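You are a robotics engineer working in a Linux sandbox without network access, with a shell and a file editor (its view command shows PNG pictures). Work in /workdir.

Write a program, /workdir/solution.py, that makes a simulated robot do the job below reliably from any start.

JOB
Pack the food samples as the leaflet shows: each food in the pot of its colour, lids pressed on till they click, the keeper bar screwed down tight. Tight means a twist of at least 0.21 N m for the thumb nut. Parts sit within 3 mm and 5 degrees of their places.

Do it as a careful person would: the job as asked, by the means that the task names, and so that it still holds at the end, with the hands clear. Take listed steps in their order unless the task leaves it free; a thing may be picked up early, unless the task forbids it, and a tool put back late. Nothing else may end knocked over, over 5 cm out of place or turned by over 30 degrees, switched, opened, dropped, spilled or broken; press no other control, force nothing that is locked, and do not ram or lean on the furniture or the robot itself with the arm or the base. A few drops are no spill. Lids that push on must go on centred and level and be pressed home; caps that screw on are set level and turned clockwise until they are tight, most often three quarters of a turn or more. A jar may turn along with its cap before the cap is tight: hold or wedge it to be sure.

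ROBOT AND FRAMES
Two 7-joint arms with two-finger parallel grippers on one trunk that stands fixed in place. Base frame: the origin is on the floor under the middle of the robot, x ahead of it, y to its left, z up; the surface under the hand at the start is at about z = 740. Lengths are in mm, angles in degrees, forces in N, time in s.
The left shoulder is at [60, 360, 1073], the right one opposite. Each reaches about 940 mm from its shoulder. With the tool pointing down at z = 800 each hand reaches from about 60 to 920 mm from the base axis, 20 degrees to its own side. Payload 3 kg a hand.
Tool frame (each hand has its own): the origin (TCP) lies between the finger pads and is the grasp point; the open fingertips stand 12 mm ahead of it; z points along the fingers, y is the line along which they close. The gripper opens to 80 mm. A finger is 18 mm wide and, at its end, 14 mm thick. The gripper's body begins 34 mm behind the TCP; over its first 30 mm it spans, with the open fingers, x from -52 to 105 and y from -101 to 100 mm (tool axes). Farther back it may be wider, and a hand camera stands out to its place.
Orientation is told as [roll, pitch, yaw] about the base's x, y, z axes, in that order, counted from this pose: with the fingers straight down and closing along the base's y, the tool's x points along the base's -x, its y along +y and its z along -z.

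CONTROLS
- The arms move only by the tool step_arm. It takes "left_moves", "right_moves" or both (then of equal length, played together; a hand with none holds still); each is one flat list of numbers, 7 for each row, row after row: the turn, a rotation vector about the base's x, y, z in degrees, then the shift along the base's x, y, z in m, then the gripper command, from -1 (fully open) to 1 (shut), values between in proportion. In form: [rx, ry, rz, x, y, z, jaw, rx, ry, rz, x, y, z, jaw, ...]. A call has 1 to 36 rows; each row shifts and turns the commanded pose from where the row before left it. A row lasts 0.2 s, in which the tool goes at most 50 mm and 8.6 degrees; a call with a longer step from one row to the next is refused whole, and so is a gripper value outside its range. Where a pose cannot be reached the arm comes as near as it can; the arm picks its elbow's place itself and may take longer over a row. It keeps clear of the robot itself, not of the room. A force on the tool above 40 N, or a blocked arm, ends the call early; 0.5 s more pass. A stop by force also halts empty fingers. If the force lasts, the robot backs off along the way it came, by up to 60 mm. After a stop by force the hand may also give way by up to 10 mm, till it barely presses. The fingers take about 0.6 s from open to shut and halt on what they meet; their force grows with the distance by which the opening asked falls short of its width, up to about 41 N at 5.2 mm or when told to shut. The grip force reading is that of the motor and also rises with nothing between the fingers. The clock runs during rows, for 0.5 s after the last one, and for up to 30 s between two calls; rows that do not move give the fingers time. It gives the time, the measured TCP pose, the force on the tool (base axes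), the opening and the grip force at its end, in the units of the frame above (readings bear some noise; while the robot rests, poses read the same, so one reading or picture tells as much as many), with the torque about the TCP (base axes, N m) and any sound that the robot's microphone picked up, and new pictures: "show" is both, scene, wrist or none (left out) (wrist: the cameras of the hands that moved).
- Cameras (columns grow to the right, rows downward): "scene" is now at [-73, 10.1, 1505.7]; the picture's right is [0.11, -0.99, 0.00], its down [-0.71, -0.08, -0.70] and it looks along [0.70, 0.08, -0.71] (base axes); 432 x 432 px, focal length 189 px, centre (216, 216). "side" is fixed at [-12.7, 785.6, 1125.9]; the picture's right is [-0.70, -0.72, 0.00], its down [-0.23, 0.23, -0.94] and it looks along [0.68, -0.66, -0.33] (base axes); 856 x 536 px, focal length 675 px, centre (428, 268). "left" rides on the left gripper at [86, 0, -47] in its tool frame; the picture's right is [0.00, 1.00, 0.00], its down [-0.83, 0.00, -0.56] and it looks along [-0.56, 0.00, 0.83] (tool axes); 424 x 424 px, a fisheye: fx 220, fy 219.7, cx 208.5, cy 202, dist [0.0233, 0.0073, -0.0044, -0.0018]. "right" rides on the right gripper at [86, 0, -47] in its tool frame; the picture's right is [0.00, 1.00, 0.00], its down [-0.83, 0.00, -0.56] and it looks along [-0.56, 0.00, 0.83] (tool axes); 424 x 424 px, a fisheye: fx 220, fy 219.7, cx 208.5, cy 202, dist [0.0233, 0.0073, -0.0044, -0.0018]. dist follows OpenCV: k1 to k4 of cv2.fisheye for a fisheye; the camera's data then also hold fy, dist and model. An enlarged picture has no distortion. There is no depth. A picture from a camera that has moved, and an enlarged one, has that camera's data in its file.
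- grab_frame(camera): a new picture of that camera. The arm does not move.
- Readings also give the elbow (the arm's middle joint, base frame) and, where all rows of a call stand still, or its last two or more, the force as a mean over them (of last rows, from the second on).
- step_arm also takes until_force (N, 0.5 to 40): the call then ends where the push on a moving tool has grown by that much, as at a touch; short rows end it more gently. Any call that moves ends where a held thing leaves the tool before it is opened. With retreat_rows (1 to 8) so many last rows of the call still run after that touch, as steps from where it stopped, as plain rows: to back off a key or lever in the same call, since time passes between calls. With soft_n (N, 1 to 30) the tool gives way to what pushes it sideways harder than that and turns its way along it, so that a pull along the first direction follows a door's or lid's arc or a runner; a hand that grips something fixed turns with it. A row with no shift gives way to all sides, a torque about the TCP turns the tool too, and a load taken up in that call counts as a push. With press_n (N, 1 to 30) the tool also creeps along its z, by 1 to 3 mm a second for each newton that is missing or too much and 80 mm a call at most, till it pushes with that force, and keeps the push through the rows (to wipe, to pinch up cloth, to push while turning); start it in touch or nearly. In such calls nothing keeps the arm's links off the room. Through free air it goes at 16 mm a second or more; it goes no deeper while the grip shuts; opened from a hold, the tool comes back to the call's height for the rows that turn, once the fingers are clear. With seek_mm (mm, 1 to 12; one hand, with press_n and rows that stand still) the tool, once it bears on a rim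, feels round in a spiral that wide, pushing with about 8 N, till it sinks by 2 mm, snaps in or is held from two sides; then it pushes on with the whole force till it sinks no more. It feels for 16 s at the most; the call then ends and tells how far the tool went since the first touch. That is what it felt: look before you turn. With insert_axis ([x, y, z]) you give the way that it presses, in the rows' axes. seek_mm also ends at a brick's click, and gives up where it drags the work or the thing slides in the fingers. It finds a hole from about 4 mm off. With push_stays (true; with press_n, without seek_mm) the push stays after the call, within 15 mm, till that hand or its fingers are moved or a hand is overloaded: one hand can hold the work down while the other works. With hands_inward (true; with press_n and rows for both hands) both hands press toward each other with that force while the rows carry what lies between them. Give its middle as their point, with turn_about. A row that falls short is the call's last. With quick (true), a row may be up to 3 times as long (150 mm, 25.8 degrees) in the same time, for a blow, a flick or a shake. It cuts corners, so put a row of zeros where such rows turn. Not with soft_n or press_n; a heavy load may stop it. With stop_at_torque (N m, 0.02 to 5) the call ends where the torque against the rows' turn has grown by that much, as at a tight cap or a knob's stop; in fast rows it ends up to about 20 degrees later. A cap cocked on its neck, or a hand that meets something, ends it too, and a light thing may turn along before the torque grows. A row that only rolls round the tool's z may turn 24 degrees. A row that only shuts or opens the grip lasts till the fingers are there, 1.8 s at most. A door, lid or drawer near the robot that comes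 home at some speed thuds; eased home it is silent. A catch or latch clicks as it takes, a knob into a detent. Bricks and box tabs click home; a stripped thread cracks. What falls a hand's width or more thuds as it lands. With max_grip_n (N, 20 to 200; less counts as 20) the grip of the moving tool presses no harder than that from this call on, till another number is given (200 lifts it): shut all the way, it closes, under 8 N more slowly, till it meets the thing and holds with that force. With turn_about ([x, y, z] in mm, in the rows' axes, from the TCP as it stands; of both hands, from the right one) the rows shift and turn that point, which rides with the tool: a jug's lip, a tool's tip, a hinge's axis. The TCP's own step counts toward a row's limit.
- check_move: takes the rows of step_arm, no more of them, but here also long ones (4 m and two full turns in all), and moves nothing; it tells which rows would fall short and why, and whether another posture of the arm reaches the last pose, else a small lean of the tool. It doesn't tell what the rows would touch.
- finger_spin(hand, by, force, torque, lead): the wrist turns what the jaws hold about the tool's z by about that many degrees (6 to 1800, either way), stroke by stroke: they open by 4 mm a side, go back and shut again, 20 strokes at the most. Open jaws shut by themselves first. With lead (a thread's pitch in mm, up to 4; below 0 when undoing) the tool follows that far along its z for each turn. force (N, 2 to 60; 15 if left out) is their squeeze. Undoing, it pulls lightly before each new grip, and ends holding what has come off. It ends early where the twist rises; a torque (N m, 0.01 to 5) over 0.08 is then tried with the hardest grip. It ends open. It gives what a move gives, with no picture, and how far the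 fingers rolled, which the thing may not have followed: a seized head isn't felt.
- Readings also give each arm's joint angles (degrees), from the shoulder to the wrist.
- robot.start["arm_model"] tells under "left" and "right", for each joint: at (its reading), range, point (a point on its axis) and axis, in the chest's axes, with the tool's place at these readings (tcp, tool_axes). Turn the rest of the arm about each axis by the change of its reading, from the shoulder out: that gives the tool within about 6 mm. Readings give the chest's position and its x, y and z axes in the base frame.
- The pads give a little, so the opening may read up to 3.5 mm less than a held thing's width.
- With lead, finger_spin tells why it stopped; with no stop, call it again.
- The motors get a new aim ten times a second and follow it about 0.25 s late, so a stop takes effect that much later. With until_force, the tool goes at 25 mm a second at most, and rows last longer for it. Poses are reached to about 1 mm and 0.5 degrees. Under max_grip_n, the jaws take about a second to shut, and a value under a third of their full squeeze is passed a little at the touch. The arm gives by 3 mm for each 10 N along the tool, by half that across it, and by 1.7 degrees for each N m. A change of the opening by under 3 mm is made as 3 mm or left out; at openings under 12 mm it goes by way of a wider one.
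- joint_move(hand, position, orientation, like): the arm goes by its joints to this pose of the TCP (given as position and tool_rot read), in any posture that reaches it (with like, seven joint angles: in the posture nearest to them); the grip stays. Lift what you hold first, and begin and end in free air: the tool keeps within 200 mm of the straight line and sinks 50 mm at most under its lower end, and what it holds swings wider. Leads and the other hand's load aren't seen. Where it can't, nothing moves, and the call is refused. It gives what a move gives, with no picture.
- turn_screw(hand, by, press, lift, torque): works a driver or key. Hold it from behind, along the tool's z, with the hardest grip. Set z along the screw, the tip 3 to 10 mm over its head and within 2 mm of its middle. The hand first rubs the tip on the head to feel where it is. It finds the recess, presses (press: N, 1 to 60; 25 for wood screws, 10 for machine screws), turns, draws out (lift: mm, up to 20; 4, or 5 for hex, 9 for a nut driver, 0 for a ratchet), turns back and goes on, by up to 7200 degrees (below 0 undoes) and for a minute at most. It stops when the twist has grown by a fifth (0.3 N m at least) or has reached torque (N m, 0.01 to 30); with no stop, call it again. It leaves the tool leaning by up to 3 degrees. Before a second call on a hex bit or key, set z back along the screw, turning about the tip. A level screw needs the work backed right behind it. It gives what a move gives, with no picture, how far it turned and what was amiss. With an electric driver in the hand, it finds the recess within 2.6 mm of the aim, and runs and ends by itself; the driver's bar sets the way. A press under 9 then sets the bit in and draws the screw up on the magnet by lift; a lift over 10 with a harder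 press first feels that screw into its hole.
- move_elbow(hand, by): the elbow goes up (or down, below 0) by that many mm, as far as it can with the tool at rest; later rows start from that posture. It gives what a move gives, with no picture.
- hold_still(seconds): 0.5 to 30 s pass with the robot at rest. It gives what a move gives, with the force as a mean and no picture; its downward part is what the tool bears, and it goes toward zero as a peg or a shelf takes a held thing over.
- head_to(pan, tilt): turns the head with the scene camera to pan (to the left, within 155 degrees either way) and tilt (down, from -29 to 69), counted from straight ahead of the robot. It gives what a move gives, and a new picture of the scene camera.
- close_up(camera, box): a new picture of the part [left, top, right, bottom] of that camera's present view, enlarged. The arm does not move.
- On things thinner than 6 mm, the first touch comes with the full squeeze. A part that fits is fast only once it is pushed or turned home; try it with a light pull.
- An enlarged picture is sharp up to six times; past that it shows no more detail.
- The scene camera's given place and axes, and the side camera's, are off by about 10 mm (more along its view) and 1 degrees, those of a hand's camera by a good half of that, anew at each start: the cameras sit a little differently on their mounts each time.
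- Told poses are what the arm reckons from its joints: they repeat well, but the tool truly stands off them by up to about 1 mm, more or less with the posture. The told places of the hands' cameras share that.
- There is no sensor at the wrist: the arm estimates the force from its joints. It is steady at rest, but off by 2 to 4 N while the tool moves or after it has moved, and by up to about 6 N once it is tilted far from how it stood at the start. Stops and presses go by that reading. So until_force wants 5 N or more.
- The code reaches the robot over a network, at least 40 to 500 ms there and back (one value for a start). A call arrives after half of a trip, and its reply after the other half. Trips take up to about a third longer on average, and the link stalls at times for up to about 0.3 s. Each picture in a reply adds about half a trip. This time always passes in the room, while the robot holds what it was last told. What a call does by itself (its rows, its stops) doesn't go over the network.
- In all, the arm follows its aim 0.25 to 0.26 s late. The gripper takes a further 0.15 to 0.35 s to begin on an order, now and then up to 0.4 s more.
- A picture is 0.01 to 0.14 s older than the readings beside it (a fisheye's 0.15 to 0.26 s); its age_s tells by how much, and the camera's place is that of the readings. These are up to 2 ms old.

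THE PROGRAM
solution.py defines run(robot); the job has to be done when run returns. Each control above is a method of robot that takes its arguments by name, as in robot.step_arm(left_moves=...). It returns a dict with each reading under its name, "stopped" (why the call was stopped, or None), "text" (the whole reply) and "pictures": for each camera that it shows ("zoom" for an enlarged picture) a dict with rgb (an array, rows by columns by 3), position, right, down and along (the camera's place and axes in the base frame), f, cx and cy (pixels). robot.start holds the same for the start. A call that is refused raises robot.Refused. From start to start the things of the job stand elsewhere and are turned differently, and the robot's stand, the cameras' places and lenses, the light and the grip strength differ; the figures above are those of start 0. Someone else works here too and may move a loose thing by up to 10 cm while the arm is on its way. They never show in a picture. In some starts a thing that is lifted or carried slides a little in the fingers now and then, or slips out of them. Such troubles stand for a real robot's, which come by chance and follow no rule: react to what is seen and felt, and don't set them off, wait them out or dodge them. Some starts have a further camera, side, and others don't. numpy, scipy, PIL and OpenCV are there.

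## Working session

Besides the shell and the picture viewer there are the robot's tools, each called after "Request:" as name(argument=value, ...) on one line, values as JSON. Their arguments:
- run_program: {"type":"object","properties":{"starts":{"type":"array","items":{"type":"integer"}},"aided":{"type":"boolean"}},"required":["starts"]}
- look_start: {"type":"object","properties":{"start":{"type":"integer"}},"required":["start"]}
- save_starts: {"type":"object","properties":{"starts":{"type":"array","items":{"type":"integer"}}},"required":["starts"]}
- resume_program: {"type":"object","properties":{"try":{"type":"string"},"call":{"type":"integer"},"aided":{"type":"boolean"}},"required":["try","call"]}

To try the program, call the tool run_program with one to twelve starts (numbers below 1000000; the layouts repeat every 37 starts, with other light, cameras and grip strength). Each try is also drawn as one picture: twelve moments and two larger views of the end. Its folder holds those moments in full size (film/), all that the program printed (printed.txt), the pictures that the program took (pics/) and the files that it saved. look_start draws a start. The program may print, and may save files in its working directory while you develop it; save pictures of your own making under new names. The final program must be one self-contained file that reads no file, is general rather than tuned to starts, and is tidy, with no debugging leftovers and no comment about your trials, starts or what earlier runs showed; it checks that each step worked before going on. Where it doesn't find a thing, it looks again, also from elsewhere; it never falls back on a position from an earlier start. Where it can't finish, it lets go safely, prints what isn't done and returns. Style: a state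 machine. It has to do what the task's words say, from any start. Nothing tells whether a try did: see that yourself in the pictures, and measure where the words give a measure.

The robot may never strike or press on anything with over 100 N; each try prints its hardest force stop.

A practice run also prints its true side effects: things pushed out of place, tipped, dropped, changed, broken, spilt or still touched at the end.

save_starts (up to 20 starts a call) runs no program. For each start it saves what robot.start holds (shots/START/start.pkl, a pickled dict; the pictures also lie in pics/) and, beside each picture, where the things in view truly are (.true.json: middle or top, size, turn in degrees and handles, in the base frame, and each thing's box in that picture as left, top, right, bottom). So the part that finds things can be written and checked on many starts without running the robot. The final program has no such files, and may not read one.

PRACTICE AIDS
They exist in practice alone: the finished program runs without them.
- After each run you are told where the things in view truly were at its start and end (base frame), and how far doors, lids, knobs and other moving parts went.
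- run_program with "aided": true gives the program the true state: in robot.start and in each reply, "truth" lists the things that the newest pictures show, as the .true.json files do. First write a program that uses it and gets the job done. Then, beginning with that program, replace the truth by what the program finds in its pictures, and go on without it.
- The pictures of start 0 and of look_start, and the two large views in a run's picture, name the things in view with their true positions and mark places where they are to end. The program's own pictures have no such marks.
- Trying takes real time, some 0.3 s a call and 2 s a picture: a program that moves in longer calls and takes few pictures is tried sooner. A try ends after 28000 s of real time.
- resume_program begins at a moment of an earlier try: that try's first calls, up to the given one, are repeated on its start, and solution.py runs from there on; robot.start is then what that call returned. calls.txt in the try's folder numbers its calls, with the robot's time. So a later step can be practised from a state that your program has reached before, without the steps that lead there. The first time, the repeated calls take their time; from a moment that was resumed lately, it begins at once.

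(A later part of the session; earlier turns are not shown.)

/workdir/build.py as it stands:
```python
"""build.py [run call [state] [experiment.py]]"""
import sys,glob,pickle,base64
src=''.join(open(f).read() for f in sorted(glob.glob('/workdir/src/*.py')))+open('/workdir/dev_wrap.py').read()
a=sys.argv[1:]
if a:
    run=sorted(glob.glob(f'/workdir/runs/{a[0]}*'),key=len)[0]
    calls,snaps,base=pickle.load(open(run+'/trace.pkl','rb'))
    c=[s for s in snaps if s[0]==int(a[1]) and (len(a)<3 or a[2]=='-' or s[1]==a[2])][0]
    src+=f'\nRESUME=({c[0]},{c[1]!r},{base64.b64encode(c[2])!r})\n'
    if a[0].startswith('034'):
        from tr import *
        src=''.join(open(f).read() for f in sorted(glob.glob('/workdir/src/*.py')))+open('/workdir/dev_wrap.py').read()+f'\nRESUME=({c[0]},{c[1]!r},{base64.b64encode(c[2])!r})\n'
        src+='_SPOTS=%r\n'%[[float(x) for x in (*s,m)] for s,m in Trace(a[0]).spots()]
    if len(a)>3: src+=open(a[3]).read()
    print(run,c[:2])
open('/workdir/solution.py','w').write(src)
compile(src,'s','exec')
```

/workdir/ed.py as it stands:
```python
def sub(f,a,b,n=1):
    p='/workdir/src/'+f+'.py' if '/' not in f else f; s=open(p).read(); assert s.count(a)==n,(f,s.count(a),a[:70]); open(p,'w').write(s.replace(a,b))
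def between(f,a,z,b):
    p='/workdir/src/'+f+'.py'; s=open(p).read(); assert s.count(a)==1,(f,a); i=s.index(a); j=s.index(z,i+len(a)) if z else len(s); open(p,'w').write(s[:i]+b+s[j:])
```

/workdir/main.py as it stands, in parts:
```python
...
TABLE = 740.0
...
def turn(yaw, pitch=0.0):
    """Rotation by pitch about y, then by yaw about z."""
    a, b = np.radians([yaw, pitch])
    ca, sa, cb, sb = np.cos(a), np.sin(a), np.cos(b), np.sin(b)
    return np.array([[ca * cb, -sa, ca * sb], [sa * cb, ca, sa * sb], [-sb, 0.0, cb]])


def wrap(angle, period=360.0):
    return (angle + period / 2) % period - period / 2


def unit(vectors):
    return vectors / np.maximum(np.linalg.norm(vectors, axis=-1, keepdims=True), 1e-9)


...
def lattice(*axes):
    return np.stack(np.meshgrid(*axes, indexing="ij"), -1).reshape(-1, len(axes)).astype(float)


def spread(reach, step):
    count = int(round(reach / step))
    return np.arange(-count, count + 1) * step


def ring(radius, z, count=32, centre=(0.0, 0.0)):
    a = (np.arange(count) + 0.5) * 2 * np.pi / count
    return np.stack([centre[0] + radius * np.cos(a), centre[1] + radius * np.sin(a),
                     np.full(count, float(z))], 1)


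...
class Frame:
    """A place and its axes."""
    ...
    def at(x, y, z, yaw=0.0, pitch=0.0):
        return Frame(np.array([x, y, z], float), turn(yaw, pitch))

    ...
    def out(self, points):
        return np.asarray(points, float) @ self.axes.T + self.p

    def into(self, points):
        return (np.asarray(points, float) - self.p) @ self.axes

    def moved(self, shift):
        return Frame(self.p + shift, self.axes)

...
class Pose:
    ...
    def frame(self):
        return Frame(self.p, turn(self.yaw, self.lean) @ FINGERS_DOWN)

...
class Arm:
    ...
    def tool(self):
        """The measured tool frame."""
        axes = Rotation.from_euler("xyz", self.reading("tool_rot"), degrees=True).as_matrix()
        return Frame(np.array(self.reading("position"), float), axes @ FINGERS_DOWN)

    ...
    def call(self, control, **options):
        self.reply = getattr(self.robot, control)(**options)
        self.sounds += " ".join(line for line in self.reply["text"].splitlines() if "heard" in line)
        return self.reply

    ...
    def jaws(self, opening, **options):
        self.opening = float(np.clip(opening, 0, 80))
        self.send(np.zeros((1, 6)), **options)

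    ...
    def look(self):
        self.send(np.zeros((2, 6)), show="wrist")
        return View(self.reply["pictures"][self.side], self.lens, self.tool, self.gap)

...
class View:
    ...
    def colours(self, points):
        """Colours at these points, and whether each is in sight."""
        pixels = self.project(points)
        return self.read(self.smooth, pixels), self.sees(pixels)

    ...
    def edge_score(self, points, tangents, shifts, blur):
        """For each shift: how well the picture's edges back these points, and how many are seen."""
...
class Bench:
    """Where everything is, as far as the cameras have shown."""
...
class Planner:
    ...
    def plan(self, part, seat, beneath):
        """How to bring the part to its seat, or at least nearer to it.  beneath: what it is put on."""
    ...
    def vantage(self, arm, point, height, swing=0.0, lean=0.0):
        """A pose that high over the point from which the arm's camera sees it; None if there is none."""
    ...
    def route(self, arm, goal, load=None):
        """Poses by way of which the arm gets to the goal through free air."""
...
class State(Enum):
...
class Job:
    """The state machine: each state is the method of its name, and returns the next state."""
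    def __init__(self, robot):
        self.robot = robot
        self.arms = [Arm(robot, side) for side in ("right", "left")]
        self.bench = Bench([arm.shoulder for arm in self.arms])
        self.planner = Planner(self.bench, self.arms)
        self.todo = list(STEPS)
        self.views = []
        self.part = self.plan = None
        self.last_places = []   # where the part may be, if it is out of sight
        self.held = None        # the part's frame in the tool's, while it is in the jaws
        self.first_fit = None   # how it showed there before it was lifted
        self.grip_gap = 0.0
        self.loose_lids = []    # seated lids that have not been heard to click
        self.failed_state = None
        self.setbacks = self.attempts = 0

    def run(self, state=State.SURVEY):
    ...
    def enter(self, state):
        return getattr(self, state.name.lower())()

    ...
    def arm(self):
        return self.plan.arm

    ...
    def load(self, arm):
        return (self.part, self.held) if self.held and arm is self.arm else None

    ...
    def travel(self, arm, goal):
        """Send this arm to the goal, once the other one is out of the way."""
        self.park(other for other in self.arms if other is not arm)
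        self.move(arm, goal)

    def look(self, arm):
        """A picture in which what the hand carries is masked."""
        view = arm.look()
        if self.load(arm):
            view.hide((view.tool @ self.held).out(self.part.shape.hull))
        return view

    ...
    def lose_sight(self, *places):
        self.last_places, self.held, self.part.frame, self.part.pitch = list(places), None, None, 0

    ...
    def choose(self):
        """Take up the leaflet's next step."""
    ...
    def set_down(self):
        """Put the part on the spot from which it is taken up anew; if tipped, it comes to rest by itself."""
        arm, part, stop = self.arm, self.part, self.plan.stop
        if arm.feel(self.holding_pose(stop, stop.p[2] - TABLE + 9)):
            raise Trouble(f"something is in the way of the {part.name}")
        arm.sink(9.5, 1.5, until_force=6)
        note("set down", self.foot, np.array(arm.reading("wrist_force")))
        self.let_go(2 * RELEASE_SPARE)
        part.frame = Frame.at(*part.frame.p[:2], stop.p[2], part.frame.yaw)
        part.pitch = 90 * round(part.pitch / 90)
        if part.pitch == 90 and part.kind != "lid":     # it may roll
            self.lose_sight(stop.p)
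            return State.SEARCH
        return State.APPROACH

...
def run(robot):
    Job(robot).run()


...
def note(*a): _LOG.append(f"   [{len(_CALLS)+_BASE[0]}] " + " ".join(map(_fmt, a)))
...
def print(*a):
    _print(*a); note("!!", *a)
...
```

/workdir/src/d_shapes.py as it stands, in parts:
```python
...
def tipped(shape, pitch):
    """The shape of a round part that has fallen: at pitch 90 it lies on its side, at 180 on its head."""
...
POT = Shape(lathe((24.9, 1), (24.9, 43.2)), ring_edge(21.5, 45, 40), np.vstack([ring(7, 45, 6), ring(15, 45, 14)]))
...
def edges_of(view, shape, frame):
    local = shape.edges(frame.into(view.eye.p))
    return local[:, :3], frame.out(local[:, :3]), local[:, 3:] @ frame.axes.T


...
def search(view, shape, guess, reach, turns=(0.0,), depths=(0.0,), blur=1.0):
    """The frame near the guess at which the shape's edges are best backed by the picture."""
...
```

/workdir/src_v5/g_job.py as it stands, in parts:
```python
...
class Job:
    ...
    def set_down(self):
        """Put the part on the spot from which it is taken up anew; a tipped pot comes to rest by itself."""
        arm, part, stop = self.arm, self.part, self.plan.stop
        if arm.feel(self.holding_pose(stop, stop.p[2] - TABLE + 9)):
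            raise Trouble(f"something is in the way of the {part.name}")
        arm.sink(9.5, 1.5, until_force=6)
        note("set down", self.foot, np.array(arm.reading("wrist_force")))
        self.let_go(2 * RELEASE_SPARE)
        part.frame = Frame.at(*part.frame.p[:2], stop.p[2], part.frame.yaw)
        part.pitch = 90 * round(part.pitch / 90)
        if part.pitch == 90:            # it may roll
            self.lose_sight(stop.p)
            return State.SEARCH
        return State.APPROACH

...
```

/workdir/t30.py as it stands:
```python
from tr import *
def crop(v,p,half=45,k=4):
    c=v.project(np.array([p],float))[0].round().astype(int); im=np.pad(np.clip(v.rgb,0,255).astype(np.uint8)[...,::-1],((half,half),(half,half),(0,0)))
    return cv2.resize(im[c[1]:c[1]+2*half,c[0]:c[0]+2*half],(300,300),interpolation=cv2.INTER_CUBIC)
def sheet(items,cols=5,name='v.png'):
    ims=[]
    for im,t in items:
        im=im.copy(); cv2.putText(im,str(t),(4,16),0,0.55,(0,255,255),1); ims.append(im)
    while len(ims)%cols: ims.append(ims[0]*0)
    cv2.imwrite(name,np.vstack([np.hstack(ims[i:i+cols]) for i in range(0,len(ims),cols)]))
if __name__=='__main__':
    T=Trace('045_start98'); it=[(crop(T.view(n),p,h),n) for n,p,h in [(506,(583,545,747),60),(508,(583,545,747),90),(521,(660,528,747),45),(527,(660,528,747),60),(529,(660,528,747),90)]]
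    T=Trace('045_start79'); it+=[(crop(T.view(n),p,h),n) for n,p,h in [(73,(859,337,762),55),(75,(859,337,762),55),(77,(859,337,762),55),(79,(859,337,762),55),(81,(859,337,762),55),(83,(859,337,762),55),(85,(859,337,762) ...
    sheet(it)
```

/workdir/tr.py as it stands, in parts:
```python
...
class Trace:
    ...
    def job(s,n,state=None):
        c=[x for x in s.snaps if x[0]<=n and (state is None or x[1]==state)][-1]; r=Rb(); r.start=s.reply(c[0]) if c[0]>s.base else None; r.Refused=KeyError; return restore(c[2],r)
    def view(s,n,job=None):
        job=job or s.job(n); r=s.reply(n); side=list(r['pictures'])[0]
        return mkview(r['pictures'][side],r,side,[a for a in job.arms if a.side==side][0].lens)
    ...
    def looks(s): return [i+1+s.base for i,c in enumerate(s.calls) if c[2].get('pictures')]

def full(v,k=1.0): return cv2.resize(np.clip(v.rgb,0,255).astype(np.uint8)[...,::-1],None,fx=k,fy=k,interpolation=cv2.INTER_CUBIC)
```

```bash
cd /workdir && cut -c1-200 runs/046_start98/log.txt | grep -v "force on the tool changed\|move_elbow"; cat > t34.py <<'E'
from t30 import *
T=Trace(sys.argv[1]); L=[n for n in T.looks() if int(sys.argv[2])<=n<=int(sys.argv[3])][:12]
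j=T.job(10**6)
sheet([(cv2.resize(full(T.view(n,j)),(380,380)),n) for n in L],4)
E
python3 t34.py 046_start98 525 575
```

```text
[525] APPROACH  t=0
   [525] plan lid 180 left 134.15 <[659. 525. 758.] y75 l-27> <[698. 513. 773.] y90 l57> [698. 502. 740.]
   [527] score 0.85
   [527] sight lid [660.29 527.58 740.  ] [ 0.59 -0.27  0.  ] -0.00 True
[527] GRASP  t=975
   [529] support 0.56 71
   [529] sight lid [660.11 527.46 740.  ] [-0.18 -0.13  0.  ] -0.00 True
   [532] gripped 56.00 57.08 34.00 [ 0.61  0.01 -0.12]
   [533] held [ 5.83  0.53 16.77] [-0.21 -0.65  0.  ] 0.00 0.81 43
[535] CARRY  t=989
[538] SET_DOWN  t=994
   [540] set down 0.83 [ 0.1 -1.4 -0.5]
   [541] released [ 0.  -1.5 -0.6] 71.80 heard: snap
[543] APPROACH  t=1005
   [543] plan lid 90 left 37.09 <[698. 496. 775.] y-90 l57> <[698. 507. 759.] y-90 l-21> [698. 502. 740.]
   [545] score 0.12
   [545] sight lid [705.71 504.44 740.  ] [7.81 2.83 0.  ] -91.23 False
   [545] !! approach: the lid is not where it was
[545] RECOVER  t=1017
[548] CHOOSE ('lid', 'yellow') t=1021
[548] SEARCH  t=1021
   [554] lost lid 90:[720. 507. 740.] y-86 1.30
[554] APPROACH  t=1035
   [554] plan lid 90 left 37.08 <[720. 501. 775.] y-86 l57> <[698. 507. 759.] y-86 l-21> [698. 502. 740.]
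   [557] score 0.85
   [557] sight lid [719.26 506.88 740.  ] [-0.67 -0.12  0.  ] -86.36 True
[557] GRASP  t=1046
   [559] support 0.91 56
   [559] sight lid [719.34 508.16 740.  ] [0.08 1.28 0.  ] -87.19 True
   [562] gripped 56.00 57.08 34.00 [-0.13 -0.5   0.21]
   [563] held [-26.4    1.11  23.74] [ 1.12 -0.96  0.  ] -2.08 0.50 38
[565] CARRY  t=1060
[567] SET_DOWN  t=1064
   [569] set down 0.78 [-1.   0.   3.4]
   [570] released [ 0.8  0.2 -0.8] 71.80 heard: snap
[572] APPROACH  t=1075
   [572] plan lid 0 left 1.17 <[699. 503. 755.] y-34 l0> <[717. 170. 798.] y-34 l0> None
   [575] score 1.00
   [575] sight lid [697.94 499.4  740.  ] [-0.  0.  0.] -0.00 True
[575] GRASP  t=1081
   [577] support 0.94 96
   [577] sight lid [697.64 499.4  740.  ] [-0.3 -0.   0. ] -0.00 True
   [580] gripped 56.30 57.20 34.50 [-0.04  0.1  -0.4 ]
   [581] held [-1.52 -0.25 14.59] [ 1.05 -0.91  0.  ] 0.00 0.65 83
[583] CARRY  t=1095
   [585] in hand [ 0.77 -0.1  -0.52] 0.43 0.74 0.76 82 56.30
   [585] carrier 4 [-0.28 -0.19  0.  ] 0.18 0.76 279
[585] SEAT  t=1100
   [590] hop [0. 0. 0.] -4.69 [-0.48 -0.28] [-0.4 -1.8 -0.6]
   [592] down -0.08 [-1.8 -2.   6.2]
[592] PRESS  t=1110
   [593] press 0.82 [-1.9 -0.6  9.1] 
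   [594] press 0.72 [-2.4 -1.4 10.9] 
   [595] press 0.72 [-3.8 -1.  14.5] 
   [596] << step_arm None heard: snap
   [596] press -0.18 [-1.8 -1.6 14.3] heard: snap
   [598] released [-0.6 -2.2  0.4] 65.30 heard: snap
[600] CHECK  t=1120
   [601] carrier 4 [ 0.56 -0.9   0.  ] -0.46 0.73 549
   [601] check lid [-1.04  0.69  0.  ] 0.98
[601] CHOOSE  t=1121
[601] INSPECT  t=1121
```

View /workdir/v.png

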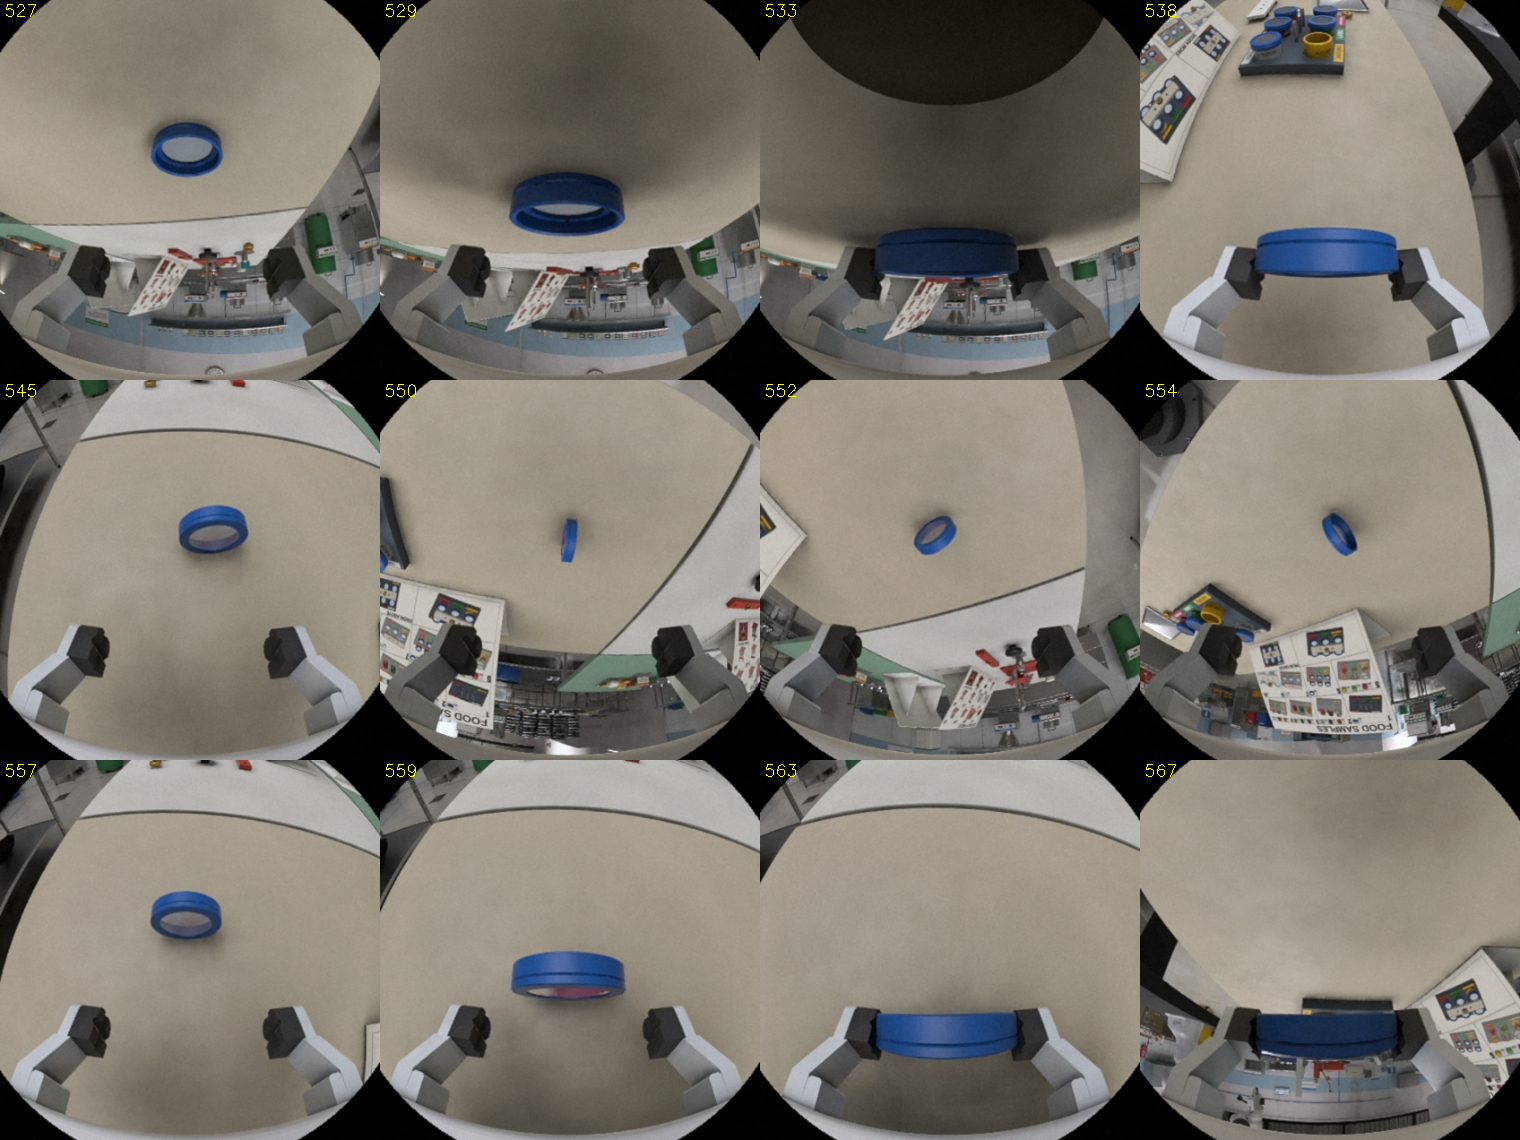

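```bash
cd /workdir && python3 - <<'E'
from ed import *
sub('g_job','''        if part.pitch == 90 and part.kind != "lid":     # it may roll''','''        if part.pitch == 90:            # it may roll''')
sub('g_job','''        self.held = None
        arm.jaws(arm.gap + spare)
''','''        self.held, wide = None, arm.gap + spare
        if self.part.upset:             # it settles between the jaws
            arm.jaws(arm.gap + 5)
            arm.call("hold_still", seconds=1.5)
        arm.jaws(wide)
''')
E
cat > x11.py <<'E'
def experiment(j,s):
    Job.inspect=lambda self: State.DONE
    real=Bench.likeness
    def fake():
        Bench.likeness=staticmethod(lambda *a:1.0); up=Bench.update; Bench.update=lambda *a: None
        try:
            s=State.APPROACH
            while s is not State.SET_DOWN: s=j.enter(s)
            fr=j.arm.tool@j.held; j.enter(s)
        finally: Bench.likeness=staticmethod(real); Bench.update=up
        return fr
    def around(p,tag):
        for sw,lean,h in ((0,-10,210),(50,-10,210),(-50,-10,210),(-110,-10,210),(90,-10,210),(0,25,210),(-170,-10,210)):
            pose=j.planner.vantage(j.arm,np.array([*p[:2],TABLE]),h,sw,lean)
            if pose and j.planner.route(j.arm,pose): j.travel(j.arm,pose); j.arm.look(); note("DATA",*tag)
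    for i,step in enumerate(j.todo[:6]):
        j.todo=[step]; j.choose(); p=j.part; j.setbacks=0
        try:
            p.pitch=180; fr=fake(); j.arm.opening=80.0
            around(fr.p,(p.colour,p.kind,90,*fr.p[:2],fr.yaw+180))
            if (i+ODD)%2:
                j.search(); p.pitch=90
                if abs(wrap(p.frame.yaw-fr.yaw))>90: p.frame=p.frame@Frame.at(0,0,0,180)
                fr=fake(); j.arm.opening=80.0
                around(fr.p,(p.colour,p.kind,180,*fr.p[:2],0.0))
            j.lose_sight(fr.p); j.attempts=0; j.run(State.SEARCH)
        except Trouble as t:
            print("exp",t); j.failed_state=State.CARRY; j.held=None; j.lose_sight(j.plan.pick.p); j.run(State.RECOVER)
ODD=0
E
grep -m1 "CHOOSE" runs/045_start74/log.txt runs/045_start92/log.txt runs/045_start87/log.txt; python3 build.py 045_start74 $(grep -m1 CHOOSE runs/045_start74/log.txt | sed 's/\[\([0-9]*\).*/\1/') CHOOSE x11.py
```

```text
runs/045_start74/log.txt:[37] CHOOSE ('pot', 'orange') t=79
runs/045_start92/log.txt:[35] CHOOSE ('pot', 'orange') t=79
runs/045_start87/log.txt:[35] CHOOSE ('pot', 'orange') t=78
/workdir/runs/045_start74 (37, 'CHOOSE')
```

Request:
resume_program(try="runs/045_start74", call=37)

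```text
start 74: the program ran to its end; ended at 1588 s after 711 calls; force stops 0; side effects: none; picture: runs/047_start74/film.png
truly, at the start (base frame, mm): sample carrier middle [675.0, 7.0, 782.0], turned -89.0 degrees; white sample pot middle [735.0, 320.0, 762.0], turned -91.0 degrees; rice ball middle [517.0, -347.0, 756.0], turned -81.0 degrees; brown sample pot middle [652.0, 252.0, 762.0], turned -66.0 degrees; chicken bite middle [592.0, -281.0, 755.0], turned -67.0 degrees; orange sample pot middle [766.0, 449.0, 762.0], turned -122.0 degrees; carrot round middle [529.0, -203.0, 755.0], turned -95.0 degrees; yellow sample pot middle [750.0, 193.0, 762.0], turned 139.0 degrees; small corn round middle [523.0, -275.0, 754.0], turned -88.0 degrees; green sample pot middle [563.0, 433.0, 762.0], turned -75.0 degrees; chayote cube middle [598.0, -209.0, 755.0], turned -74.0 degrees; red sample pot middle [672.0, 392.0, 762.0], turned -73.0 degrees; watermelon cube middle [587.0, -353.0, 755.0], turned -60.0 degrees; keeper bar middle [714.0, -291.0, 757.0], turned -79.0 degrees; pot lid middle [467.0, 489.0, 747.0], turned 43.0 degrees; pot lid middle [533.0, 349.0, 747.0], turned -71.0 degrees
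truly, at the end (base frame, mm): sample carrier middle [675.0, 7.0, 782.0], turned -89.0 degrees; white sample pot middle [719.0, 89.0, 769.0], turned -167.0 degrees; rice ball middle [517.0, -347.0, 756.0], turned -81.0 degrees; brown sample pot middle [720.0, 7.0, 769.0], turned 110.0 degrees; chicken bite middle [592.0, -281.0, 755.0], turned -67.0 degrees; orange sample pot middle [722.0, -74.0, 769.0], turned -137.0 degrees; carrot round middle [529.0, -203.0, 755.0], turned -95.0 degrees; yellow sample pot middle [628.0, 88.0, 769.0], turned 87.0 degrees; small corn round middle [523.0, -275.0, 754.0], turned -88.0 degrees; green sample pot middle [630.0, 7.0, 769.0], turned 73.0 degrees; chayote cube middle [598.0, -209.0, 755.0], turned -74.0 degrees; red sample pot middle [630.0, -77.0, 769.0], turned 66.0 degrees; watermelon cube middle [587.0, -353.0, 755.0], turned -60.0 degrees; keeper bar middle [714.0, -291.0, 757.0], turned -79.0 degrees; pot lid middle [467.0, 489.0, 747.0], turned 43.0 degrees; pot lid middle [533.0, 349.0, 747.0], turned -71.0 degrees
approach: the yellow pot is not where it was
approach: the yellow pot is not where it was
```

```bash
cd /workdir && grep "plan\|lost\|!!\|score\|DATA\|check" runs/047_start74/log.txt | cut -c1-190 | awk '/DATA/{if(d++)next} !/DATA/{d=0} {print}'; sed -i 's/^ODD=0/ODD=1/' x11.py;  python3 build.py 045_start92 35 CHOOSE x11.py
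```

```text
   [37] plan orange pot 180 left 117.72 <[763. 453. 785.] y-45 l-36> <[709. 546. 769.] y-60 l54> [698. 566. 740.]
   [39] score 0.93
   [59] DATA orange pot 90 696.98 566.50 299.61
   [79] lost orange pot 90:[703. 567. 740.] y-61 1.05 180:[700. 562. 740.] y-0 0.71
   [79] plan orange pot 90 left 32.78 <[706. 562. 771.] y-61 l54> <[695. 571. 770.] y-61 l-30> [698. 566. 740.]
   [81] score 0.80
   [98] plan orange pot 0 left 0.88 <[699. 566. 782.] y-34 l0> <[722. -75. 789.] y-29 l0> None
   [100] score 0.89
   [119] check orange pot [-0.03  0.17  0.  ] 0.69
   [119] plan brown pot 180 left 118.02 <[651. 254. 785.] y-75 l-36> <[590. 587. 769.] y-30 l54> [570. 598. 740.]
   [121] score 0.91
   [141] DATA brown pot 90 569.59 597.78 329.68
   [162] lost brown pot 90:[568. 597. 740.] y153 0.85 180:[570. 596. 740.] y-0 0.78 90:[684. 974. 740.] y65 0.51 180:[688. 979. 740.] y-0 0.36
   [162] plan brown pot 90 left 38.15 <[566. 598. 772.] y-27 l-21> <[634. 572. 771.] y93 l54> [634. 566. 740.]
   [164] score 0.53
   [183] DATA brown pot 180 633.97 566.04 0.00
   [202] lost brown pot 180:[633. 565. 740.] y-0 1.29 90:[632. 566. 740.] y141 0.78 90:[692. 994. 740.] y26 0.32 90:[710. 930. 740.] y-83 0.26
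   [202] plan brown pot 180 left 117.55 <[637. 560. 784.] y-45 l60> <[653. 577. 771.] y-150 l-30> [634. 566. 740.]
   [204] score 0.89
   [227] lost brown pot 90:[632. 569. 740.] y-151 1.17 180:[634. 570. 740.] y-0 0.68 90:[693. 995. 740.] y59 0.26
   [227] plan brown pot 90 left 41.81 <[631. 568. 771.] y29 l-12> <[634. 571. 772.] y89 l57> [634. 566. 740.]
   [229] score 0.81
   [246] plan brown pot 0 left 1.83 <[634. 566. 782.] y16 l0> <[721.   8. 789.] y-19 l0> None
   [248] score 0.78
   [270] check brown pot [-0.35 -0.34  0.  ] 0.60
   [270] plan white pot 180 left 117.69 <[732. 316. 785.] y45 l-36> <[709. 546. 769.] y-60 l54> [698. 566. 740.]
   [272] score 0.71
   [291] DATA white pot 90 698.35 565.56 300.08
   [310] lost white pot 90:[698. 562. 740.] y-59 0.90 180:[694. 560. 740.] y-0 0.62 90:[661. 957. 740.] y-162 0.32 90:[ 663. 1027.  740.] y38 0.32 90:[552. 881. 740.] y19 0.30
   [310] plan white pot 90 left 32.77 <[701. 557. 771.] y-59 l54> <[695. 571. 770.] y-59 l-30> [698. 566. 740.]
   [312] score 0.65
   [329] plan white pot 0 left 1.47 <[700. 566. 782.] y13 l0> <[719.  90. 789.] y31 l0> None
   [332] score 0.91
   [353] check white pot [-0.07 -0.45  0.  ] 0.81
   [353] plan red pot 180 left 117.62 <[674. 386. 784.] y-75 l60> <[709. 361. 771.] y-120 l-30> [698. 342. 740.]
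   [355] score 0.73
   [374] DATA red pot 90 697.92 341.27 59.90
   [392] lost red pot 90:[694. 344. 740.] y60 1.13 180:[695. 346. 740.] y-0 0.78
   [392] plan red pot 90 left 31.99 <[692. 341. 772.] y60 l-30> <[698. 349. 768.] y90 l54> [698. 342. 740.]
   [394] score 0.57
   [414] DATA red pot 180 697.52 341.70 0.00
   [432] lost red pot 180:[698. 342. 740.] y-0 1.31 90:[697. 339. 740.] y59 0.80
   [432] plan red pot 180 left 117.62 <[700. 347. 784.] y75 l60> <[709. 361. 771.] y-120 l-30> [698. 342. 740.]
   [434] score 1.00
   [458] lost red pot 90:[698. 343. 740.] y-120 1.12 180:[699. 344. 740.] y-0 0.77
   [458] plan red pot 90 left 31.99 <[697. 339. 772.] y60 l-30> <[698. 349. 768.] y90 l54> [698. 342. 740.]
   [460] score 0.88
   [478] plan red pot 0 left 1.30 <[698. 343. 782.] y0 l0> <[630. -76. 789.] y1 l0> None
   [480] score 0.83
   [501] check red pot [-0.34 -1.32  0.  ] 0.83
   [501] plan green pot 180 left 117.34 <[567. 437. 784.] y45 l60> <[653. 513. 771.] y-150 l-30> [634. 502. 740.]
   [503] score 0.75
   [522] DATA green pot 90 633.72 502.50 30.15
   [541] lost green pot 90:[634. 501. 740.] y24 0.85 180:[635. 502. 740.] y-0 0.76
   [541] plan green pot 90 left 32.91 <[637. 502. 772.] y-156 l-30> <[633. 495. 768.] y-96 l54> [634. 502. 740.]
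   [543] score 0.82
   [560] plan green pot 0 left 3.66 <[635. 502. 782.] y-90 l0> <[629.   6. 789.] y-159 l0> None
   [563] score 0.85
   [582] check green pot [0.79 0.79 0.  ] 0.50
   [582] plan yellow pot 180 left 117.66 <[748. 196. 785.] y-60 l-36> <[698. 319. 769.] y-90 l54> [698. 342. 740.]
   [584] score 0.89
   [603] DATA yellow pot 90 698.81 340.90 269.97
   [622] lost yellow pot 90:[700. 343. 740.] y-91 1.10 180:[697. 343. 740.] y-0 0.57
   [622] plan yellow pot 90 left 32.23 <[700. 347. 772.] y-91 l-30> <[698. 335. 768.] y-91 l54> [698. 342. 740.]
   [624] score 0.58
   [643] DATA yellow pot 180 698.89 341.95 0.00
   [662] lost yellow pot 180:[699. 341. 740.] y-0 1.29 90:[699. 338. 740.] y59 0.81
   [662] plan yellow pot 180 left 117.61 <[701. 335. 784.] y-75 l60> <[709. 361. 771.] y-120 l-30> [698. 342. 740.]
   [664] score 0.89
   [688] lost yellow pot 90:[699. 342. 740.] y59 0.83 180:[694. 342. 740.] y-0 0.49
   [688] plan yellow pot 90 left 32.48 <[701. 345. 772.] y-121 l-30> <[694. 336. 768.] y-121 l54> [698. 342. 740.]
   [690] score 0.18
   [690] !! approach: the yellow pot is not where it was
   [693] plan yellow pot 0 left 1.27 <[719. 376. 782.] y-30 l0> <[627.  88. 789.] y-29 l0> None
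   [695] score 0.03
   [695] !! approach: the yellow pot is not where it was
   [701] lost yellow pot 90:[699. 342. 740.] y-120 1.05 180:[700. 343. 740.] y-0 0.68
   [707] lost yellow pot 90:[699. 342. 740.] y-120 1.36 180:[700. 343. 740.] y-0 0.84
   [707] plan yellow pot 90 left 31.99 <[698. 339. 772.] y60 l-30> <[698. 349. 768.] y90 l54> [698. 342. 740.]
   [709] score 0.91
   [727] plan yellow pot 0 left 1.27 <[700. 342. 782.] y3 l0> <[627.  88. 789.] y-29 l0> None
   [729] score 0.84
   [748] check yellow pot [0.07 0.81 0.  ] 0.85
/workdir/runs/045_start92 (35, 'CHOOSE')
```

Request:
resume_program(try="runs/045_start92", call=35)

```text
start 92: the program ran to its end; ended at 1319 s after 574 calls; force stops 0; side effects: none; picture: runs/048_start92/film.png
truly, at the start (base frame, mm): sample carrier middle [554.0, 183.0, 782.0], turned -82.0 degrees; white sample pot middle [652.0, 392.0, 762.0], turned -116.0 degrees; rice ball middle [428.0, -182.0, 756.0], turned -80.0 degrees; brown sample pot middle [368.0, 456.0, 762.0], turned -179.0 degrees; chicken bite middle [504.0, -115.0, 755.0], turned -66.0 degrees; orange sample pot middle [576.0, 673.0, 762.0], turned -15.0 degrees; carrot round middle [439.0, -38.0, 755.0], turned -94.0 degrees; yellow sample pot middle [577.0, 446.0, 762.0], turned 180.0 degrees; small corn round middle [434.0, -110.0, 754.0], turned -87.0 degrees; green sample pot middle [510.0, 372.0, 762.0], turned -113.0 degrees; chayote cube middle [509.0, -44.0, 755.0], turned -73.0 degrees; red sample pot middle [626.0, 548.0, 762.0], turned -143.0 degrees; watermelon cube middle [498.0, -187.0, 755.0], turned -59.0 degrees; keeper bar middle [638.0, -122.0, 757.0], turned -77.0 degrees; pot lid middle [396.0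, 674.0, 747.0], turned -25.0 degrees; pot lid middle [359.0, 262.0, 747.0], turned -175.0 degrees
truly, at the end (base frame, mm): sample carrier middle [554.0, 183.0, 782.0], turned -82.0 degrees; white sample pot middle [588.0, 271.0, 769.0], turned 145.0 degrees; rice ball middle [428.0, -182.0, 756.0], turned -80.0 degrees; brown sample pot middle [599.0, 189.0, 769.0], turned 78.0 degrees; chicken bite middle [504.0, -115.0, 755.0], turned -66.0 degrees; orange sample pot middle [610.0, 108.0, 769.0], turned -5.0 degrees; carrot round middle [439.0, -38.0, 755.0], turned -94.0 degrees; yellow sample pot middle [497.0, 257.0, 769.0], turned 46.0 degrees; small corn round middle [434.0, -110.0, 754.0], turned -87.0 degrees; green sample pot middle [510.0, 177.0, 769.0], turned 126.0 degrees; chayote cube middle [509.0, -44.0, 755.0], turned -73.0 degrees; red sample pot middle [519.0, 95.0, 769.0], turned -132.0 degrees; watermelon cube middle [498.0, -187.0, 755.0], turned -59.0 degrees; keeper bar middle [638.0, -122.0, 757.0], turned -77.0 degrees; pot lid middle [396.0, 674.0, 747.0], turned -25.0 degrees; pot lid middle [359.0, 262.0, 747.0], turned -175.0 degrees
exp no arm can bring the green pot to its place
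```

```bash
cd /workdir && grep "plan\|lost\|!!\|DATA" runs/048_start92/log.txt | cut -c1-150 | awk '/DATA/{if(d++)next} !/DATA/{d=0} {print}' | grep -v "\] plan"; cat > t35.py <<'E'
from t30 import *
import re
def joint(views,shape,guess,reach,turns):
    sh=lattice(spread(reach,1.5),spread(reach,1.5),[0]); best=(-1,None)
    for a in turns:
        f=Frame(guess.p,guess.axes@turn(a)); s=0
        for v in views:
            _,P,Tn=edges_of(v,shape,f); sc,seen=v.edge_score(P,Tn,sh,1.0); s=s+sc/(seen+0.3*len(P))
        if s.max()>best[0]: best=(s.max(),f.moved(sh[s.argmax()]))
    return best[1]
if __name__=='__main__':
    D=[]
    for run in ('047_start74','048_start92'):
        T=Trace(run); j=T.job(10**6); G={}
        for l in open(T.d+'/log.txt'):
            m=re.match(r'\s*\[(\d+)\] DATA (.*)',l)
            if m: G.setdefault(m[2],[]).append(int(m[1]))
        for k,ns in G.items():
            c,_,pitch,x,y,yaw=k.split(); pitch=int(pitch); vs=[T.view(n,j) for n in ns]
            f=joint(vs,tipped(POT,pitch),Frame.at(float(x),float(y),740,float(yaw)),14,spread(12*(pitch==90),2)); D.append((run,c,pitch,f,vs))
    T=Trace('045_start79'); j=T.job(83); vs=[T.view(n,j) for n in (73,75,77,79,81,83,85)]
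    D.append(('79','brown',90,joint(vs,tipped(POT,90),Frame.at(859,337,740,-48),8,spread(12,2)),vs))
    vs=[T.view(n,j) for n in (102,104)]; D.append(('79','brown',180,joint(vs,tipped(POT,180),Frame.at(791,380,740),8,[0]),vs))
    for d in sorted(glob.glob('runs/045_start*')):
        T=Trace(d[5:]); j=T.job(10**6); G={}
        for l in open(d+'/log.txt'):
            m=re.match(r'\s*\[(\d+)\] sight (\w+) pot \[(.*?)\] .* -?0.00 True',l)
            if m and len(G.setdefault(m[2],[]))<1: G[m[2]].append(1); D.append((d[9:],m[2],0,Frame.at(*map(float,m[3].split())),[T.view(int(m[1]),j)]))
            m=re.match(r'\s*\[(\d+)\] check (\w+) pot \[(.*?)\] (\S+)',l)
            if m and float(m[4])>.3:
                n=int(m[1]); jj=T.job(n,'CHOOSE'); D.append((d[9:]+'c',m[2],0,jj.bench.pots[m[2]].frame.moved(np.array(list(map(float,m[3].split())))),[T.view(n,j)]))
    for e in D:
        for v in e[4]: v.tensors={}
    pickle.dump(D,open('pots.pkl','wb')); print(len(D))
E
python3 t35.py; ls -la pots.pkl
```

```text
   [57] DATA orange pot 90 729.60 694.59 270.10
   [76] lost orange pot 90:[731. 692. 740.] y-89 1.15 180:[731. 694. 740.] y-0 0.71
   [97] DATA orange pot 180 729.23 693.78 0.00
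   [115] lost orange pot 180:[731. 682. 740.] y-0 1.31 90:[731. 679. 740.] y85 0.89
   [141] lost orange pot 90:[729. 694. 740.] y90 1.22 180:[729. 696. 740.] y-0 0.76
   [205] DATA brown pot 90 730.14 693.86 119.75
   [224] lost brown pot 90:[729. 694. 740.] y123 1.09 180:[728. 691. 740.] y-0 0.68
   [285] DATA white pot 90 794.71 597.37 120.04
   [303] lost white pot 90:[796. 599. 740.] y121 1.05 180:[794. 596. 740.] y-0 0.73 90:[790. 844. 740.] y1 0.28
   [324] DATA white pot 180 794.31 629.89 0.00
   [342] lost white pot 180:[792. 633. 740.] y-0 1.28 90:[791. 630. 740.] y68 0.82 0:[990. 402. 740.] y-0 0.36 90:[734. 851. 740.] y81 0.25
   [367] lost white pot 90:[697. 725. 740.] y121 0.90 180:[692. 723. 740.] y-0 0.66 90:[ 578. 1124.  740.] y24 0.33 90:[ 434. 1047.  740.] y-98 0.29 1
   [432] DATA red pot 90 698.02 598.59 270.20
   [450] lost red pot 90:[698. 597. 740.] y-90 1.13 180:[698. 599. 740.] y-0 0.70
   [491] !! exp no arm can bring the green pot to its place
   [497] lost green pot 90:[516. 384. 740.] y175 0.50
   [503] lost green pot 0:[511. 370. 740.] y-0 0.69 0:[510. 419. 740.] y-0 0.34
   [549] DATA yellow pot 90 633.47 469.51 30.35
   [567] lost yellow pot 90:[636. 467. 740.] y30 1.21 180:[638. 469. 740.] y-0 0.68
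148
-rw-r--r-- 1 agent agent 1669857312 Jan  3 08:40 pots.pkl
```

```bash
cd /workdir && cat > t36.py <<'E'
from t30 import *
D=pickle.load(open('pots.pkl','rb'))
def feats(v,end):
    g=lambda r:v.colours(end.out(ring(r,0)))
    ins,_=v.colours(end.out(POT.skin*[1,1,0])); rim,seen=g(23.1)
    old=np.median(rim.max(1))/max(np.median(ins,0).max(),1)
    inner=g(17.5)[0].max(1); rr=np.max([g(r)[0].max(1) for r in (22.3,23.1)],0)
    q=(rr/np.maximum(inner,1))[seen]
    # chroma ridge
    ch=lambda c:c.max(1)-c.min(1)
    cq=(ch(rim)/np.maximum(ch(g(17.5)[0]),1))[seen]
    return old,np.percentile(q,25),np.median(q),np.percentile(cq,30)
R={}
for run,c,pitch,f,vs in D:
    sh=tipped(POT,pitch)
    for v in vs:
        facing=unit(f.into(v.eye.p)-sh.middle)@sh.axis
        end=f@Frame.at(*(sh.middle+np.sign(facing)*22.5*sh.axis),0,pitch)
        fac=unit(v.eye.p-end.p)@end.axes[:,2]*np.sign(facing)
        if fac>0.15: R.setdefault((c,pitch,'mouth' if facing>0 else 'base'),[]).append((fac,*feats(v,end)))
for k in sorted(R):
    a=np.array(R[k]); print(k,len(a),'min',a.min(0),'max',a.max(0))
E
python3 t36.py
```

```text
('brown', 0, 'mouth') 23 min [0.83 2.69 2.38 2.63 1.38] max [0.91 6.26 3.51 4.93 1.75]
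('brown', 90, 'base') 10 min [0.24 1.03 0.96 1.1  0.77] max [0.82 1.3  1.18 1.32 0.93]
('brown', 90, 'mouth') 4 min [0.15 1.77 1.17 1.39 0.9 ] max [0.45 2.61 2.2  2.4  1.17]
('brown', 180, 'base') 9 min [0.62 0.87 0.87 0.93 0.71] max [1.   1.12 1.06 1.14 0.92]
('green', 0, 'mouth') 20 min [0.67 2.69 1.99 2.5  1.  ] max [0.88 5.91 3.93 5.02 2.2 ]
('green', 90, 'base') 3 min [0.17 1.05 1.   1.06 0.69] max [0.49 1.16 1.11 1.2  0.83]
('green', 90, 'mouth') 2 min [0.24 3.44 1.66 2.14 1.02] max [0.51 3.56 2.7  3.71 1.03]
('orange', 0, 'mouth') 24 min [0.71 1.99 1.88 1.97 1.22] max [1.   2.68 2.24 2.49 1.7 ]
('orange', 90, 'base') 4 min [0.19 1.04 0.99 1.04 0.58] max [0.51 1.13 1.02 1.11 0.74]
('orange', 90, 'mouth') 5 min [0.18 1.16 1.08 1.17 0.66] max [0.49 1.63 1.23 1.66 0.84]
('orange', 180, 'base') 7 min [0.77 0.88 0.91 0.93 0.67] max [0.89 0.95 0.94 0.96 0.85]
('red', 0, 'mouth') 21 min [0.67 2.37 1.8  2.02 1.12] max [0.88 3.07 2.17 2.67 1.57]
('red', 90, 'base') 6 min [0.2  1.01 0.97 1.01 0.61] max [0.52 1.11 1.03 1.09 0.87]
('red', 90, 'mouth') 4 min [0.28 1.61 1.31 1.58 0.67] max [0.5  2.23 1.58 2.33 0.82]
('red', 180, 'base') 7 min [0.79 0.9  0.91 0.94 0.67] max [1.   0.98 0.95 0.98 0.88]
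('white', 0, 'mouth') 22 min [0.83 2.11 1.78 1.98 0.4 ] max [0.88 2.96 2.59 2.73 1.2 ]
('white', 90, 'base') 4 min [0.27 0.9  0.92 0.97 0.67] max [0.5  1.12 0.99 1.09 0.88]
('white', 90, 'mouth') 4 min [0.28 1.26 1.1  1.34 1.61] max [0.49 1.65 1.19 1.85 2.41]
('white', 180, 'base') 7 min [0.79 0.9  0.93 0.97 0.57] max [0.96 0.98 0.98 1.   1.71]
('yellow', 0, 'mouth') 20 min [0.83 2.13 1.84 2.   1.14] max [0.88 2.55 2.22 2.4  1.65]
('yellow', 90, 'base') 4 min [0.36 0.97 0.97 1.01 0.51] max [0.47 1.1  0.99 1.1  0.68]
('yellow', 90, 'mouth') 4 min [0.29 1.44 1.21 1.44 0.64] max [0.51 2.93 1.71 2.15 0.9 ]
('yellow', 180, 'base') 7 min [0.79 0.91 0.94 0.95 0.63] max [1.   0.96 0.97 0.98 0.85]
```

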